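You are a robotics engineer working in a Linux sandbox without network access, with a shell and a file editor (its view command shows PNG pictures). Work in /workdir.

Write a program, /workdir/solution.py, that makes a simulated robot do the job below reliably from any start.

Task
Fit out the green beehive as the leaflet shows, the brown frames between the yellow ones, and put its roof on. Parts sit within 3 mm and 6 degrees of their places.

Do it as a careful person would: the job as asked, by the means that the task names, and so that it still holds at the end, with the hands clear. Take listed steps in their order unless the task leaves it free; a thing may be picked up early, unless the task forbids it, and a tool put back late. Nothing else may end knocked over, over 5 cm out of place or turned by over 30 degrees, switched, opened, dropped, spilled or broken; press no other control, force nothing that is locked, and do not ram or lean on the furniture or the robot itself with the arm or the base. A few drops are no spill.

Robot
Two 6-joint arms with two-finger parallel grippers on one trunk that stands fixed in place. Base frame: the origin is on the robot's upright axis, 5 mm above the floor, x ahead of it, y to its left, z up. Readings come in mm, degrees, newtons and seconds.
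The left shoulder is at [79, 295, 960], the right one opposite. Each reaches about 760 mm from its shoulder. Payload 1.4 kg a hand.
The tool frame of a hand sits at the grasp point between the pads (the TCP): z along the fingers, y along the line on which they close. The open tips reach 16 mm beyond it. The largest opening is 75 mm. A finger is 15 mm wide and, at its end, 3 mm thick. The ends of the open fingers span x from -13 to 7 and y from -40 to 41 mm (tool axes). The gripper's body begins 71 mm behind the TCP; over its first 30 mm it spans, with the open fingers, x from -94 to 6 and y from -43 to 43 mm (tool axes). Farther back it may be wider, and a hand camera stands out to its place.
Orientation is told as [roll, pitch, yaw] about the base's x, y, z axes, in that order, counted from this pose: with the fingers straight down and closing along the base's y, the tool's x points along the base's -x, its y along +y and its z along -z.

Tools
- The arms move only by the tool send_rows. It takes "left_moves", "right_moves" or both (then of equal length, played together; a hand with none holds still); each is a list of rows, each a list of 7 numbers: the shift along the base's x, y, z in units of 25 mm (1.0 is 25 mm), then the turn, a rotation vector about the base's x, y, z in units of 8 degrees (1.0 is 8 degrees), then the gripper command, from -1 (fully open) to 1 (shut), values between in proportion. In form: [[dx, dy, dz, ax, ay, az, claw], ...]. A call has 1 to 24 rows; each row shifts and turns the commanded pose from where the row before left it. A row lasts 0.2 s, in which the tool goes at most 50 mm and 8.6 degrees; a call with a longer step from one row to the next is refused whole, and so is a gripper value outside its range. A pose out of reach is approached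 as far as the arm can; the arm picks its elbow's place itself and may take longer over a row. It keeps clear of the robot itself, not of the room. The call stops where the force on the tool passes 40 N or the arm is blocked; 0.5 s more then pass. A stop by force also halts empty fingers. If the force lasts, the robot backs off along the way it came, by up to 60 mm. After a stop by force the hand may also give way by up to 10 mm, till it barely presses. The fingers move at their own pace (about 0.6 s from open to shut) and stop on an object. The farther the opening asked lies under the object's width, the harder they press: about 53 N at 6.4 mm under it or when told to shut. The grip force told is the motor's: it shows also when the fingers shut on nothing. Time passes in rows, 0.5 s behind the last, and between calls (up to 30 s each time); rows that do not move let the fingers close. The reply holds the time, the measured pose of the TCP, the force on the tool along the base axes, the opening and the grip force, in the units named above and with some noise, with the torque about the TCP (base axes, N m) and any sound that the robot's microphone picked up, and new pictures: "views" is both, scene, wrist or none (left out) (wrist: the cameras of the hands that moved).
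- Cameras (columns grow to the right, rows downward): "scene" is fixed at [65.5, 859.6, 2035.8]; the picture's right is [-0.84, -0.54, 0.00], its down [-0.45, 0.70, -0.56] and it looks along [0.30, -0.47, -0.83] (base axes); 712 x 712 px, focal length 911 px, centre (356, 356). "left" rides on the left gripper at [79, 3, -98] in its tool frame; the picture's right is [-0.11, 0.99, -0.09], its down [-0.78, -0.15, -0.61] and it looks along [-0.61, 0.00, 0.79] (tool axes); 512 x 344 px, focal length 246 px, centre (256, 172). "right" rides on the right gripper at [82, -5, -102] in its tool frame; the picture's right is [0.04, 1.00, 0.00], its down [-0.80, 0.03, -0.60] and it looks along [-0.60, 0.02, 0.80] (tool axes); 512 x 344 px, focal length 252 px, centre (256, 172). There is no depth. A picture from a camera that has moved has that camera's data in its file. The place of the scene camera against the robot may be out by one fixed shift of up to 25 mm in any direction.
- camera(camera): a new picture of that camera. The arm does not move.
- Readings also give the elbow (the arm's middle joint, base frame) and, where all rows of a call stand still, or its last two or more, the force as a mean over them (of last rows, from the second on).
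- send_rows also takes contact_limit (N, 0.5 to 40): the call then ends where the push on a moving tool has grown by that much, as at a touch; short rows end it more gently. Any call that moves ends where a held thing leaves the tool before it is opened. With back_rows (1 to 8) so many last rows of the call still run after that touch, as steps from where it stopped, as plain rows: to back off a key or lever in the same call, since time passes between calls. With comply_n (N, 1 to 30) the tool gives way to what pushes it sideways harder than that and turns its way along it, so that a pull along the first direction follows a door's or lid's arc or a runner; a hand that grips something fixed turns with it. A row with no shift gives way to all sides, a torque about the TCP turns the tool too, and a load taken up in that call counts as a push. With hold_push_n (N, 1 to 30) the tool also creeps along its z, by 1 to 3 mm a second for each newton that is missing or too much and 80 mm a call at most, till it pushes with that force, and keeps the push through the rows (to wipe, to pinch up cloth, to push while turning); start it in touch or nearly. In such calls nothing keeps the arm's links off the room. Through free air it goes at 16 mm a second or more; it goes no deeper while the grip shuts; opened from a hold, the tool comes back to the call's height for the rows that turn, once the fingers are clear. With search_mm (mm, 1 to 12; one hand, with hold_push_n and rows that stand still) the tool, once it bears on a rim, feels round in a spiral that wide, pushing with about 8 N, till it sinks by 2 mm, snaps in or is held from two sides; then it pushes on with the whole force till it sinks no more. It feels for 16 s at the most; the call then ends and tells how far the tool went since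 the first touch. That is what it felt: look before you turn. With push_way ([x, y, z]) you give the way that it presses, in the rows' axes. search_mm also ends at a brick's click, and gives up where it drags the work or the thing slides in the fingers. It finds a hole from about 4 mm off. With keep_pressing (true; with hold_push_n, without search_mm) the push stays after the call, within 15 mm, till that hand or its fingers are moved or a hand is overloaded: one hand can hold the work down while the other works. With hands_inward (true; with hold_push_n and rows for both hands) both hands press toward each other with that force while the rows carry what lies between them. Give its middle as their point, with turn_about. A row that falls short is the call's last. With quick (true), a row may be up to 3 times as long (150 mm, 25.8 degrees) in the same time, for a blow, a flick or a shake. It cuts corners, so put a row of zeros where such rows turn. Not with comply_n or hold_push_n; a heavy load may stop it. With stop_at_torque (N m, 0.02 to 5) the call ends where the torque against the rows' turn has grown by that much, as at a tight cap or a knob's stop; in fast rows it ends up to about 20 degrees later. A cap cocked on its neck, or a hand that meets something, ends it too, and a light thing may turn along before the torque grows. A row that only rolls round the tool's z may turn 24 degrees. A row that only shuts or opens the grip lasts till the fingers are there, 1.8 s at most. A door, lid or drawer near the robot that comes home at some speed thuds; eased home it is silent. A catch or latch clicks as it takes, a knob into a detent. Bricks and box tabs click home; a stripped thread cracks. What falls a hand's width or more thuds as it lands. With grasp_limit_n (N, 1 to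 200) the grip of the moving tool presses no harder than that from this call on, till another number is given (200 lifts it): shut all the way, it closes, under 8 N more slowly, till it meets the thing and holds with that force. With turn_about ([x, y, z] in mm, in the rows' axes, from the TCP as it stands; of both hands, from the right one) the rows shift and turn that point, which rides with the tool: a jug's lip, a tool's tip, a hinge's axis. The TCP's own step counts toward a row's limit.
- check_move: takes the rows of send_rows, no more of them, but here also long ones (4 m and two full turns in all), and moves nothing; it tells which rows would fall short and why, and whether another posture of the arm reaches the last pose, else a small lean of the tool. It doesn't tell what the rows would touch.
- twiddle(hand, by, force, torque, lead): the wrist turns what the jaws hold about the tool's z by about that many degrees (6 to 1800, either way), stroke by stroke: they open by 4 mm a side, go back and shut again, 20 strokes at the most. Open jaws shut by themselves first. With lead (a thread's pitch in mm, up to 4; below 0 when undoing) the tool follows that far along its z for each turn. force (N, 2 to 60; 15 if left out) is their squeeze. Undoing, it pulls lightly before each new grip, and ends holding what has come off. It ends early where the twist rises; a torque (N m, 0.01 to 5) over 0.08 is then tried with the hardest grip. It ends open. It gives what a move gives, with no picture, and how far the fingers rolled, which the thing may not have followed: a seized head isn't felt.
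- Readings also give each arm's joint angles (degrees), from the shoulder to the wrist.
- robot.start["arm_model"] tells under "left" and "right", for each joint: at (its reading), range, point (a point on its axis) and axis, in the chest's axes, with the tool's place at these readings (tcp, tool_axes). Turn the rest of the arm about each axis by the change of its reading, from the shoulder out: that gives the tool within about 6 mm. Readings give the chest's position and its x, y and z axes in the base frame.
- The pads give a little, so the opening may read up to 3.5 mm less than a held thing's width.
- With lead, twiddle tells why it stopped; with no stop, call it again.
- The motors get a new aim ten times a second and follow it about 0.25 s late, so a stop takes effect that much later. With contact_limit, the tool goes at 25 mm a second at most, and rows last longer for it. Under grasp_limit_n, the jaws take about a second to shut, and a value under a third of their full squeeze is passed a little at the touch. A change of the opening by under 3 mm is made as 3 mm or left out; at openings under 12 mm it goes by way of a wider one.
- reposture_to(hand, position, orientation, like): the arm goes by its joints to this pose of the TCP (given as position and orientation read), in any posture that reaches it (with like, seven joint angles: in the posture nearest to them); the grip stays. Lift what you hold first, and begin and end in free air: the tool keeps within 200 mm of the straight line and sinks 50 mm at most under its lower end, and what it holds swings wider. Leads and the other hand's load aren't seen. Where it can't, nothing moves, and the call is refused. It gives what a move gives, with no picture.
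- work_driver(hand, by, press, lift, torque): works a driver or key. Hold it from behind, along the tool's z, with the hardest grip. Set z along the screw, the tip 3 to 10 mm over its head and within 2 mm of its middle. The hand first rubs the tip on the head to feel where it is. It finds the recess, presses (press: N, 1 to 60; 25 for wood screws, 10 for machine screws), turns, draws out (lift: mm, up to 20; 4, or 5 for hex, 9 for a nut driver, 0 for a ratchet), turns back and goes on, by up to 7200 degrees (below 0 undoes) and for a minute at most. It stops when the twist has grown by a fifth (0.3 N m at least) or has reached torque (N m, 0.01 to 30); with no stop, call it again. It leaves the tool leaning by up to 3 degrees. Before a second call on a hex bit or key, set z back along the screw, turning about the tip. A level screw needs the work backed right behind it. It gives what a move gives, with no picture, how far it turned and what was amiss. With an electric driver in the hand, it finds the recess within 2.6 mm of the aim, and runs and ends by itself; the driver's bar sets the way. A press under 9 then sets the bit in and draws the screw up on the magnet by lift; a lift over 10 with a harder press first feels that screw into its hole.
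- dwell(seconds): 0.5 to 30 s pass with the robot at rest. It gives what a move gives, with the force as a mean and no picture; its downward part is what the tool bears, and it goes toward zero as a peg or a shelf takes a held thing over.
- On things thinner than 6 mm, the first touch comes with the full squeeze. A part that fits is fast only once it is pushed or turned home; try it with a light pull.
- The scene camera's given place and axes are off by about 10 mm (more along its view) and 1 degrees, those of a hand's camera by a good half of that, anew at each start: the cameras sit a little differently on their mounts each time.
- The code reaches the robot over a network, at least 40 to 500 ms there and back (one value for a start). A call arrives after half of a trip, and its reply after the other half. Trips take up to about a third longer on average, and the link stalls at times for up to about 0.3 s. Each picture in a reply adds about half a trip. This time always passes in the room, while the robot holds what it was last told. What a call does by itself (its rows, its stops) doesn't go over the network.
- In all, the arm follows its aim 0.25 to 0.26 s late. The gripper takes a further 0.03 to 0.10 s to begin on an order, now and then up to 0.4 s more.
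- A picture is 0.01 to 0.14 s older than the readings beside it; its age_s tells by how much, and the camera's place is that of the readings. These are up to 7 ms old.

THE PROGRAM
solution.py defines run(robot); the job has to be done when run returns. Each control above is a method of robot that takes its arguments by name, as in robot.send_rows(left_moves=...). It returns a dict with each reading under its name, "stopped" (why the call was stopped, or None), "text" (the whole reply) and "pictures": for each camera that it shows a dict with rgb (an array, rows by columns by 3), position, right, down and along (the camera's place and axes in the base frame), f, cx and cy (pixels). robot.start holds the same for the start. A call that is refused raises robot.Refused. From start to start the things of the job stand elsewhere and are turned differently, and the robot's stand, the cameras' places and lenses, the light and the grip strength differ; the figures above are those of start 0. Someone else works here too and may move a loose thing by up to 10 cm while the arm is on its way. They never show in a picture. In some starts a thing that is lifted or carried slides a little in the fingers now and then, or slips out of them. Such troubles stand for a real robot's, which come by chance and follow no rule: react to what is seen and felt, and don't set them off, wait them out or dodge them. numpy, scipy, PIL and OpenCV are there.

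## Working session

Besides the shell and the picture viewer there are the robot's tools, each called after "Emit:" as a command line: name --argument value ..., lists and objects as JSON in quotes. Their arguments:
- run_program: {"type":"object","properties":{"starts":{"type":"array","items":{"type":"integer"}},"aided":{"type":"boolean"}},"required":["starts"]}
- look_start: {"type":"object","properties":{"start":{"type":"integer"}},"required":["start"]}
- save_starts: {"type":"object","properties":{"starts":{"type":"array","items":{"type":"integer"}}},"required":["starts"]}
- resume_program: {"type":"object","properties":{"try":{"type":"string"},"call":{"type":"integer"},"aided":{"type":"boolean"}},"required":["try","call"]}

Start 0 reads:
time: 0.0
left_position: [326.4, 222.2, 1003.0]
left_orientation: [-0.6, -0.3, 0.0]
left_force: [0.7, -1.0, -0.4]
left_torque: [0.01, -0.02, -0.02]
left_finger_gap: 75.0
left_grip_force: 0.1
left_joint angles: [13.8, 10.2, 0.0, 88.1, 81.3, 89.5, 13.8]
left_elbow: [124.9, 284.0, 1220.1]
right_position: [298.5, -402.0, 999.9]
right_orientation: [-0.2, 0.6, -0.1]
right_force: [0.3, 0.9, -0.2]
right_torque: [-0.03, 0.01, -0.01]
right_finger_gap: 75.0
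right_grip_force: 0.1
right_joint angles: [-19.7, 6.7, 0.0, 93.1, 80.7, 90.4, -19.6]
right_elbow: [107.8, -317.0, 1222.0]
chest position: [0.0, 0.1, 960.0]
chest axes: [[1.0, -0.0001, 0.0], [0.0001, 1.0, 0.0], [0.0, 0.0, 1.0]]
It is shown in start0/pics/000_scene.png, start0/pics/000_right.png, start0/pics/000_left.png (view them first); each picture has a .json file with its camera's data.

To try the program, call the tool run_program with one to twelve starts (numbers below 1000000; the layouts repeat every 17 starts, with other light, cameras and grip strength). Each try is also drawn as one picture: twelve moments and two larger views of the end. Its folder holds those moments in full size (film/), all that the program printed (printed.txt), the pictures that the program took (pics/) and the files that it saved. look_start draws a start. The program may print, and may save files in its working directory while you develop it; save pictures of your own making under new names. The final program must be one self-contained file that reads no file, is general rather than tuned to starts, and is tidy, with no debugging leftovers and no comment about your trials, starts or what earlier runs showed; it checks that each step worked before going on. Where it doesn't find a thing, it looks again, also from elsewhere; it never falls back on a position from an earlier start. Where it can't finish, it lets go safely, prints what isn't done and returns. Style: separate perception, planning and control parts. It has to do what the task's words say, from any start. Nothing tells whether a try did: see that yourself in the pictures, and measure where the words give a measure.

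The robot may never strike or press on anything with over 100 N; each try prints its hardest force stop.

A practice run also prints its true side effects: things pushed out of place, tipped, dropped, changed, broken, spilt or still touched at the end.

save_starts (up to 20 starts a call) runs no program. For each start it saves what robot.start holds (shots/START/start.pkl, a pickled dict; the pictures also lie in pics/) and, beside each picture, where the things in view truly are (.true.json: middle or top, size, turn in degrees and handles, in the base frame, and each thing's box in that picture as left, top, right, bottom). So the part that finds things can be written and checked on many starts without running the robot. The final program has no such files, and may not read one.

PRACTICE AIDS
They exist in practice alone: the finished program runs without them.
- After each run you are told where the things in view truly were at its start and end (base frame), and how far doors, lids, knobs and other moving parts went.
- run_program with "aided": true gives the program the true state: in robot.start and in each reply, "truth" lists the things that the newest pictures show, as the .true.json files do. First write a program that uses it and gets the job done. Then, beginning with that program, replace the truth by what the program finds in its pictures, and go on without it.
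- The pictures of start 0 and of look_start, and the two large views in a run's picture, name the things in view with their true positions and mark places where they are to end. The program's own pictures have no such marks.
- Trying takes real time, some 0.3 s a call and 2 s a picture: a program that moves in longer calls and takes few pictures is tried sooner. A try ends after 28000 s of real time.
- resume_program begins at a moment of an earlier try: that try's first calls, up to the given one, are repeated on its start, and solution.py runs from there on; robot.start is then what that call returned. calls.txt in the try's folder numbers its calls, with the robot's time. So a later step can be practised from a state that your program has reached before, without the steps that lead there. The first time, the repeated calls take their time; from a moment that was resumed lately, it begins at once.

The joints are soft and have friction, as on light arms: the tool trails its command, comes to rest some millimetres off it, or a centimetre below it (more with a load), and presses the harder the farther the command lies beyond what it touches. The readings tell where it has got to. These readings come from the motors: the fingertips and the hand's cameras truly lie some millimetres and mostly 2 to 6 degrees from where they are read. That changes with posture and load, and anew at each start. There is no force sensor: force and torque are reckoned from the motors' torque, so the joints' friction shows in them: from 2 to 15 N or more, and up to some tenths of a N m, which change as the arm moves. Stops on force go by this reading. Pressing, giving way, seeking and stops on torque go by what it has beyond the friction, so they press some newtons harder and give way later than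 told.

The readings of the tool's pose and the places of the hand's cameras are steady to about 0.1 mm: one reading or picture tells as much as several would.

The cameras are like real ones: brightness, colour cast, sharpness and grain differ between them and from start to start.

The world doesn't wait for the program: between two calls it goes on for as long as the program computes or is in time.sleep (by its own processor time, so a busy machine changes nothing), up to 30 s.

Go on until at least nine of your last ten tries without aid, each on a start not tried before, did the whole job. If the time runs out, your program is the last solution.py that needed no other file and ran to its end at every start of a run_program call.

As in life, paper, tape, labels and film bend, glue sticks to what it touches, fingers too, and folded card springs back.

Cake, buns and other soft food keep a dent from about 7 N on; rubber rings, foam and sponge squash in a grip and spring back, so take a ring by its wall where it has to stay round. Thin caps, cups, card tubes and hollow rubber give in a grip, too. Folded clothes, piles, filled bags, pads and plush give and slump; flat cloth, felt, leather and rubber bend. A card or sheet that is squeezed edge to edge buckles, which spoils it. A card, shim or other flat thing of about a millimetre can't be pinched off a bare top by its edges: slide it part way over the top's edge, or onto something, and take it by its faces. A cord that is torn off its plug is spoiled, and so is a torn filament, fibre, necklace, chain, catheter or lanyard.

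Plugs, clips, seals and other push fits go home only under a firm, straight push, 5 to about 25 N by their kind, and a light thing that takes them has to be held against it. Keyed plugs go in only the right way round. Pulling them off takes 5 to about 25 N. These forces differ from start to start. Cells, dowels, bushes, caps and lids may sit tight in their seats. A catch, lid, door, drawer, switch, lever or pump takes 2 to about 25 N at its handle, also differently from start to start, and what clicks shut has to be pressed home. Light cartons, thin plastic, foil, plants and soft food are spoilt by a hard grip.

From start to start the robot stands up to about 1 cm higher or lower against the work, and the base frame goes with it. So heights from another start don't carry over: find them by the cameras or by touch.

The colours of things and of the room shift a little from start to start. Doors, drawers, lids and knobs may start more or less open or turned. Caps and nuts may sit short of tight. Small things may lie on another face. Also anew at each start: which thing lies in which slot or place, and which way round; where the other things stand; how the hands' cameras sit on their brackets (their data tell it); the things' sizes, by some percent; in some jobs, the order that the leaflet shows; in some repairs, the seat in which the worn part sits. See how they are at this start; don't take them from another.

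```bash
cd /workdir && ls -laR . | head -50 && cat start0/pics/*.json; nproc; free -g; python3 -c "import cv2, scipy, numpy; print(cv2.__version__, scipy.__version__, numpy.__version__)"
```

```text
.:
total 16
drwxr-xr-x  4 agent agent 4096 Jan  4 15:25 .
drwxr-xr-x 22 root  root  4096 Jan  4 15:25 ..
drwxr-xr-x  2 agent agent 4096 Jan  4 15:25 pics
drwxr-xr-x  3 agent agent 4096 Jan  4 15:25 start0

./pics:
total 8
drwxr-xr-x 2 agent agent 4096 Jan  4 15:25 .
drwxr-xr-x 4 agent agent 4096 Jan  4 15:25 ..

./start0:
total 12
drwxr-xr-x 3 agent agent 4096 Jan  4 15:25 .
drwxr-xr-x 4 agent agent 4096 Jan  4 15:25 ..
drwxr-xr-x 2 agent agent 4096 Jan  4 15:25 pics

./start0/pics:
total 1328
drwxr-xr-x 2 agent agent   4096 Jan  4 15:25 .
drwxr-xr-x 3 agent agent   4096 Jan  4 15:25 ..
-rw-r--r-- 1 agent agent    196 Jan  1  1970 000_left.json
-rw-r--r-- 1 agent agent 312188 Jan  1  1970 000_left.png
-rw-r--r-- 1 agent agent    198 Jan  1  1970 000_right.json
-rw-r--r-- 1 agent agent 256645 Jan  1  1970 000_right.png
-rw-r--r-- 1 agent agent    195 Jan  1  1970 000_scene.json
-rw-r--r-- 1 agent agent 763831 Jan  1  1970 000_scene.png
{"position": [246.3, 226.7, 1099.8], "right": [0.1136, 0.9904, 0.0793], "down": [0.7772, -0.1384, 0.6138], "along": [0.6188, -0.0081, -0.7854], "f": 246.0, "cx": 256.0, "cy": 172.0, "age_s": 0.08}{"position": [217.9, -406.5, 1102.5], "right": [-0.0392, 0.9992, -0.0037], "down": [0.8047, 0.0338, 0.5928], "along": [0.5924, 0.0203, -0.8054], "f": 251.7, "cx": 256.0, "cy": 172.0, "age_s": 0.101}{"position": [65.5, 859.6, 2035.8], "right": [-0.8412, -0.5407, 0.0], "down": [-0.4491, 0.6986, -0.557], "along": [0.3012, -0.4686, -0.8305], "f": 911.3, "cx": 356.0, "cy": 356.0, "age_s": 0.107}2
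               total        used        free      shared  buff/cache   available
Mem:               3           0           3           0           0           3
Swap:              0           0           0
4.12.0 1.16.1 2.3.5
```

View /workdir/start0/pics/000_scene.png

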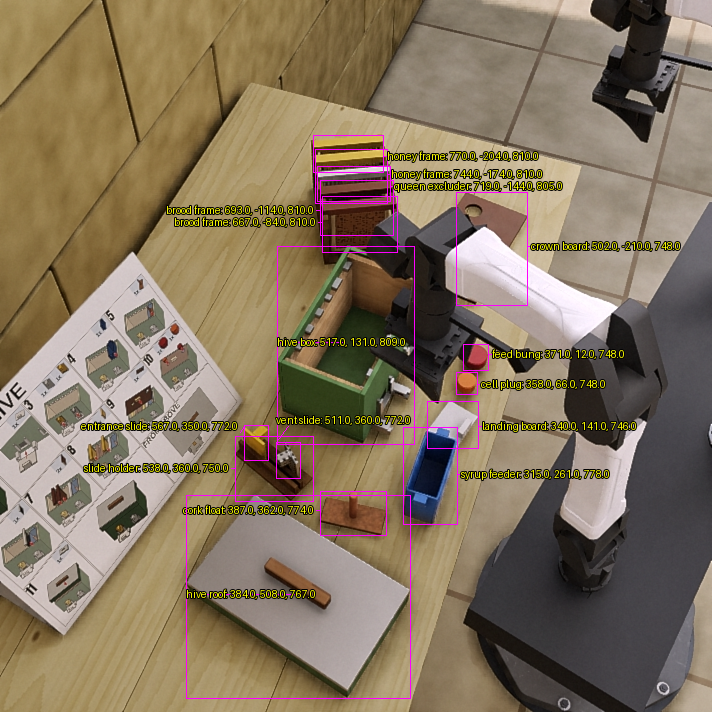

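View /workdir/start0/pics/000_right.png

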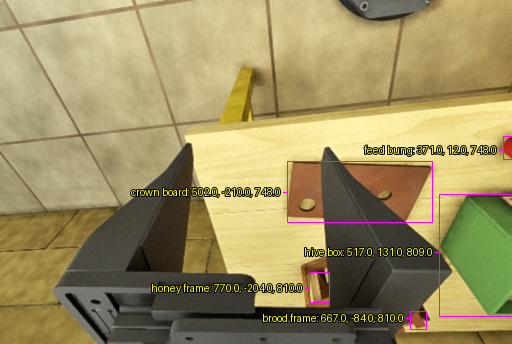

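View /workdir/start0/pics/000_left.png

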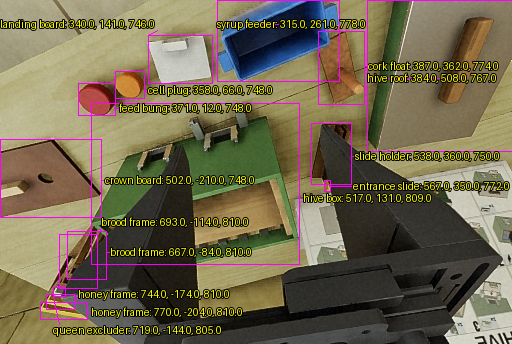

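Emit:
save_starts --starts '[0,1,2,3,4,5,6,7,8,9,10,11,12,13,14,15,16]'

```text
shots/0: start.pkl, pics/000_scene.true.json, pics/000_right.true.json, pics/000_left.true.json
shots/1: start.pkl, pics/000_scene.true.json, pics/000_right.true.json, pics/000_left.true.json
shots/2: start.pkl, pics/000_scene.true.json, pics/000_right.true.json, pics/000_left.true.json
shots/3: start.pkl, pics/000_scene.true.json, pics/000_right.true.json, pics/000_left.true.json
shots/4: start.pkl, pics/000_scene.true.json, pics/000_right.true.json, pics/000_left.true.json
shots/5: start.pkl, pics/000_scene.true.json, pics/000_right.true.json, pics/000_left.true.json
shots/6: start.pkl, pics/000_scene.true.json, pics/000_right.true.json, pics/000_left.true.json
shots/7: start.pkl, pics/000_scene.true.json, pics/000_right.true.json, pics/000_left.true.json
shots/8: start.pkl, pics/000_scene.true.json, pics/000_right.true.json, pics/000_left.true.json
shots/9: start.pkl, pics/000_scene.true.json, pics/000_right.true.json, pics/000_left.true.json
shots/10: start.pkl, pics/000_scene.true.json, pics/000_right.true.json, pics/000_left.true.json
shots/11: start.pkl, pics/000_scene.true.json, pics/000_right.true.json, pics/000_left.true.json
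shots/12: start.pkl, pics/000_scene.true.json, pics/000_right.true.json, pics/000_left.true.json
shots/13: start.pkl, pics/000_scene.true.json, pics/000_right.true.json, pics/000_left.true.json
shots/14: start.pkl, pics/000_scene.true.json, pics/000_right.true.json, pics/000_left.true.json
shots/15: start.pkl, pics/000_scene.true.json, pics/000_right.true.json, pics/000_left.true.json
shots/16: start.pkl, pics/000_scene.true.json, pics/000_right.true.json, pics/000_left.true.json
```

```bash
cd /workdir && ls -la shots/0 shots/0/pics && cat shots/0/pics/000_scene.true.json && python3 -c "
import pickle
d=pickle.load(open('shots/0/start.pkl','rb'))
for k,v in d.items():
    if k!='pictures': print(k,':',v)
print({k:(v.keys()) for k,v in d['pictures'].items()})
"
```

```text
shots/0:
total 2536
drwxr-xr-x  3 agent agent    4096 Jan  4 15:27 .
drwxr-xr-x 19 agent agent    4096 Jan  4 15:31 ..
drwxr-xr-x  2 agent agent    4096 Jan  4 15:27 pics
-rw-r--r--  1 agent agent 2582216 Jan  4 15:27 start.pkl

shots/0/pics:
total 1344
drwxr-xr-x 2 agent agent   4096 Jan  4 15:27 .
drwxr-xr-x 3 agent agent   4096 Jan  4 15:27 ..
-rw-r--r-- 1 agent agent    196 Jan  1  1970 000_left.json
-rw-r--r-- 1 agent agent 305217 Jan  1  1970 000_left.png
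-rw-r--r-- 1 agent agent   2713 Jan  1  1970 000_left.true.json
-rw-r--r-- 1 agent agent    198 Jan  1  1970 000_right.json
-rw-r--r-- 1 agent agent 263273 Jan  1  1970 000_right.png
-rw-r--r-- 1 agent agent   2447 Jan  1  1970 000_right.true.json
-rw-r--r-- 1 agent agent    195 Jan  1  1970 000_scene.json
-rw-r--r-- 1 agent agent 767722 Jan  1  1970 000_scene.png
-rw-r--r-- 1 agent agent   2766 Jan  1  1970 000_scene.true.json
{"time_s": 0.0, "things": [{"name": "hive box", "centre": [517.0, 131.0, 809.0], "size": [254.0, 178.0, 148.0], "yaw": -81.0, "tilt": 0, "foot_top_z": [735.0, 883.0], "box": [277, 246, 414, 444]}, {"name": "honey frame", "centre": [744.0, -174.0, 810.0], "size": [19.0, 128.0, 110.0], "yaw": -49.0, "tilt": 0, "foot_top_z": [756.0, 865.0], "box": [315, 149, 387, 203]}, {"name": "brood frame", "centre": [667.0, -84.0, 810.0], "size": [19.0, 128.0, 110.0], "yaw": 131.0, "tilt": 0, "foot_top_z": [756.0, 865.0], "box": [322, 196, 397, 252]}, {"name": "brood frame", "centre": [693.0, -114.0, 810.0], "size": [19.0, 128.0, 110.0], "yaw": -49.0, "tilt": 0, "foot_top_z": [756.0, 865.0], "box": [320, 180, 393, 235]}, {"name": "honey frame", "centre": [770.0, -204.0, 810.0], "size": [19.0, 128.0, 110.0], "yaw": -49.0, "tilt": 0, "foot_top_z": [756.0, 865.0], "box": [313, 135, 383, 172]}, {"name": "queen excluder", "centre": [719.0, -144.0, 805.0], "size": [12.0, 128.0, 121.0], "yaw": 131.0, "tilt": 0, "foot_top_z": [744.0, 865.0], "box": [317, 166, 390, 201]}, {"name": "syrup feeder", "centre": [315.0, 261.0, 778.0], "size": [50.0, 128.0, 87.0], "yaw": -166.0, "tilt": 0, "foot_top_z": [735.0, 822.0], "box": [403, 427, 457, 524]}, {"name": "cork float", "centre": [387.0, 362.0, 774.0], "size": [40.0, 95.0, 79.0], "yaw": -70.0, "tilt": 0, "foot_top_z": [735.0, 814.0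], "box": [320, 491, 386, 535]}, {"name": "crown board", "centre": [502.0, -210.0, 748.0], "size": [237.0, 128.0, 27.0], "yaw": -85.0, "tilt": 0, "foot_top_z": [735.0, 762.0], "box": [456, 192, 527, 305]}, {"name": "cell plug", "centre": [358.0, 66.0, 748.0], "size": [32.0, 32.0, 26.0], "yaw": -65.0, "tilt": 0, "foot_top_z": [735.0, 761.0], "box": [456, 372, 477, 394]}, {"name": "feed bung", "centre": [371.0, 12.0, 748.0], "size": [41.0, 41.0, 26.0], "yaw": -106.0, "tilt": 0, "foot_top_z": [735.0, 761.0], "box": [463, 344, 488, 370]}, {"name": "hive roof", "centre": [384.0, 508.0, 767.0], "size": [271.0, 163.0, 64.0], "yaw": 0.0, "tilt": 0, "foot_top_z": [735.0, 799.0], "box": [186, 495, 410, 698]}, {"name": "entrance slide", "centre": [567.0, 350.0, 772.0], "size": [41.0, 25.0, 62.0], "yaw": -8.0, "tilt": 1, "foot_top_z": [741.0, 803.0], "box": [244, 425, 268, 460]}, {"name": "vent slide", "centre": [511.0, 360.0, 772.0], "size": [41.0, 25.0, 62.0], "yaw": 152.0, "tilt": 1, "foot_top_z": [741.0, 803.0], "box": [276, 442, 300, 478]}, {"name": "landing board", "centre": [340.0, 141.0, 746.0], "size": [72.0, 54.0, 23.0], "yaw": -91.0, "tilt": 0, "foot_top_z": [735.0, 758.0], "box": [427, 401, 478, 448]}, {"name": "slide holder", "centre": [538.0, 360.0, 750.0], "size": [122.0, 51.0, 29.0], "yaw": -8.0, "tilt": 0, "foot_top_z": [735.0, 764.0], "box": [235, 436, 313, 501]}]}stopped : None
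text : time: 0.0
left_position: [326.4, 222.2, 1003.0]
left_orientation: [-0.6, -0.3, 0.0]
left_force: [0.7, -1.0, -0.4]
left_torque: [0.01, -0.02, -0.02]
left_finger_gap: 75.0
left_grip_force: 0.1
left_joint angles: [13.8, 10.2, 0.0, 88.1, 81.3, 89.5, 13.8]
left_elbow: [124.9, 284.0, 1220.1]
right_position: [298.5, -402.0, 999.9]
right_orientation: [-0.2, 0.6, -0.1]
right_force: [0.3, 0.9, -0.2]
right_torque: [-0.03, 0.01, -0.01]
right_finger_gap: 75.0
right_grip_force: 0.1
right_joint angles: [-19.7, 6.7, 0.0, 93.1, 80.7, 90.4, -19.6]
right_elbow: [107.8, -317.0, 1222.0]
chest position: [0.0, 0.1, 960.0]
chest axes: [[1.0, -0.0001, 0.0], [0.0001, 1.0, 0.0], [0.0, 0.0, 1.0]]
time : 0.0
left_position : [326.4, 222.2, 1003.0]
left_orientation : [-0.6, -0.3, 0.0]
left_force : [0.7, -1.0, -0.4]
left_torque : [0.01, -0.02, -0.02]
left_finger_gap : 75.0
left_grip_force : 0.1
left_joint angles : [13.8, 10.2, 0.0, 88.1, 81.3, 89.5, 13.8]
left_elbow : [124.9, 284.0, 1220.1]
right_position : [298.5, -402.0, 999.9]
right_orientation : [-0.2, 0.6, -0.1]
right_force : [0.3, 0.9, -0.2]
right_torque : [-0.03, 0.01, -0.01]
right_finger_gap : 75.0
right_grip_force : 0.1
right_joint angles : [-19.7, 6.7, 0.0, 93.1, 80.7, 90.4, -19.6]
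right_elbow : [107.8, -317.0, 1222.0]
chest position : [0.0, 0.1, 960.0]
chest axes : [[1.0, -0.0001, 0.0], [0.0001, 1.0, 0.0], [0.0, 0.0, 1.0]]
arm_model : {'left': {'at': [13.77, 10.25, 0.0, 88.07, 81.27, 89.49, 13.8], 'range': [[-148.0, 173.0], [-88.0, 118.0], [0.0, 0.0], [2.0, 175.0], [-88.0, 88.0], [2.0, 178.0], [-118.0, 118.0]], 'point': [[60.0, 300.0, -40.9], [79.4, 295.2, 0.0], [79.4, 295.2, 0.0], [125.0, 284.0, 259.8], [368.9, 224.3, 283.7], [407.8, 214.8, 210.0], [369.6, 223.8, 174.4]], 'axis': [[0.0, 0.0, -1.0], [0.238, 0.9713, 0.0], [0.0, 0.0, 0.0], [0.238, 0.9713, 0.0], [0.238, 0.9713, 0.0], [0.9712, -0.238, 0.0072], [-0.0048, 0.0104, 0.9999]], 'slides': [False, False, False, False, False, False, False], 'tcp': [326.3, 222.4, 43.2], 'tool_axes': [[-1.0, -0.0005, -0.0048], [-0.0004, 0.9999, -0.0104], [0.0048, -0.0104, -0.9999]]}, 'right': {'at': [-19.67, 6.74, 0.0, 93.07, 80.72, 90.39, -19.55], 'range': [[-148.0, 173.0], [-88.0, 118.0], [0.0, 0.0], [2.0, 175.0], [-88.0, 88.0], [2.0, 178.0], [-118.0, 118.0]], 'point': [[60.0, -300.0, -40.9], [78.8, -306.7, 0.0], [78.8, -306.7, 0.0], [108.0, -317.1, 262.2], [344.9, -401.8, 279.6], [381.5, -414.9, 205.2], [343.9, -401.8, 170.3]], 'axis': [[0.0, 0.0, 1.0], [0.3366, 0.9416, 0.0], [0.0, 0.0, 0.0], [0.3366, 0.9416, 0.0], [0.3366, 0.9416, 0.0], [-0.9416, 0.3366, 0.0091], [-0.0109, -0.0034, -0.9999]], 'slides': [False, False, False, False, False, False, False], 'tcp': [298.5, -402.1, 39.8], 'tool_axes': [[-0.9999, 0.0021, 0.0109], [0.002, 1.0, -0.0034], [-0.0109, -0.0034, -0.9999]]}}
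{'scene': dict_keys(['position', 'right', 'down', 'along', 'f', 'cx', 'cy', 'age_s', 'rgb']), 'right': dict_keys(['position', 'right', 'down', 'along', 'f', 'cx', 'cy', 'age_s', 'rgb']), 'left': dict_keys(['position', 'right', 'down', 'along', 'f', 'cx', 'cy', 'age_s', 'rgb'])}
```

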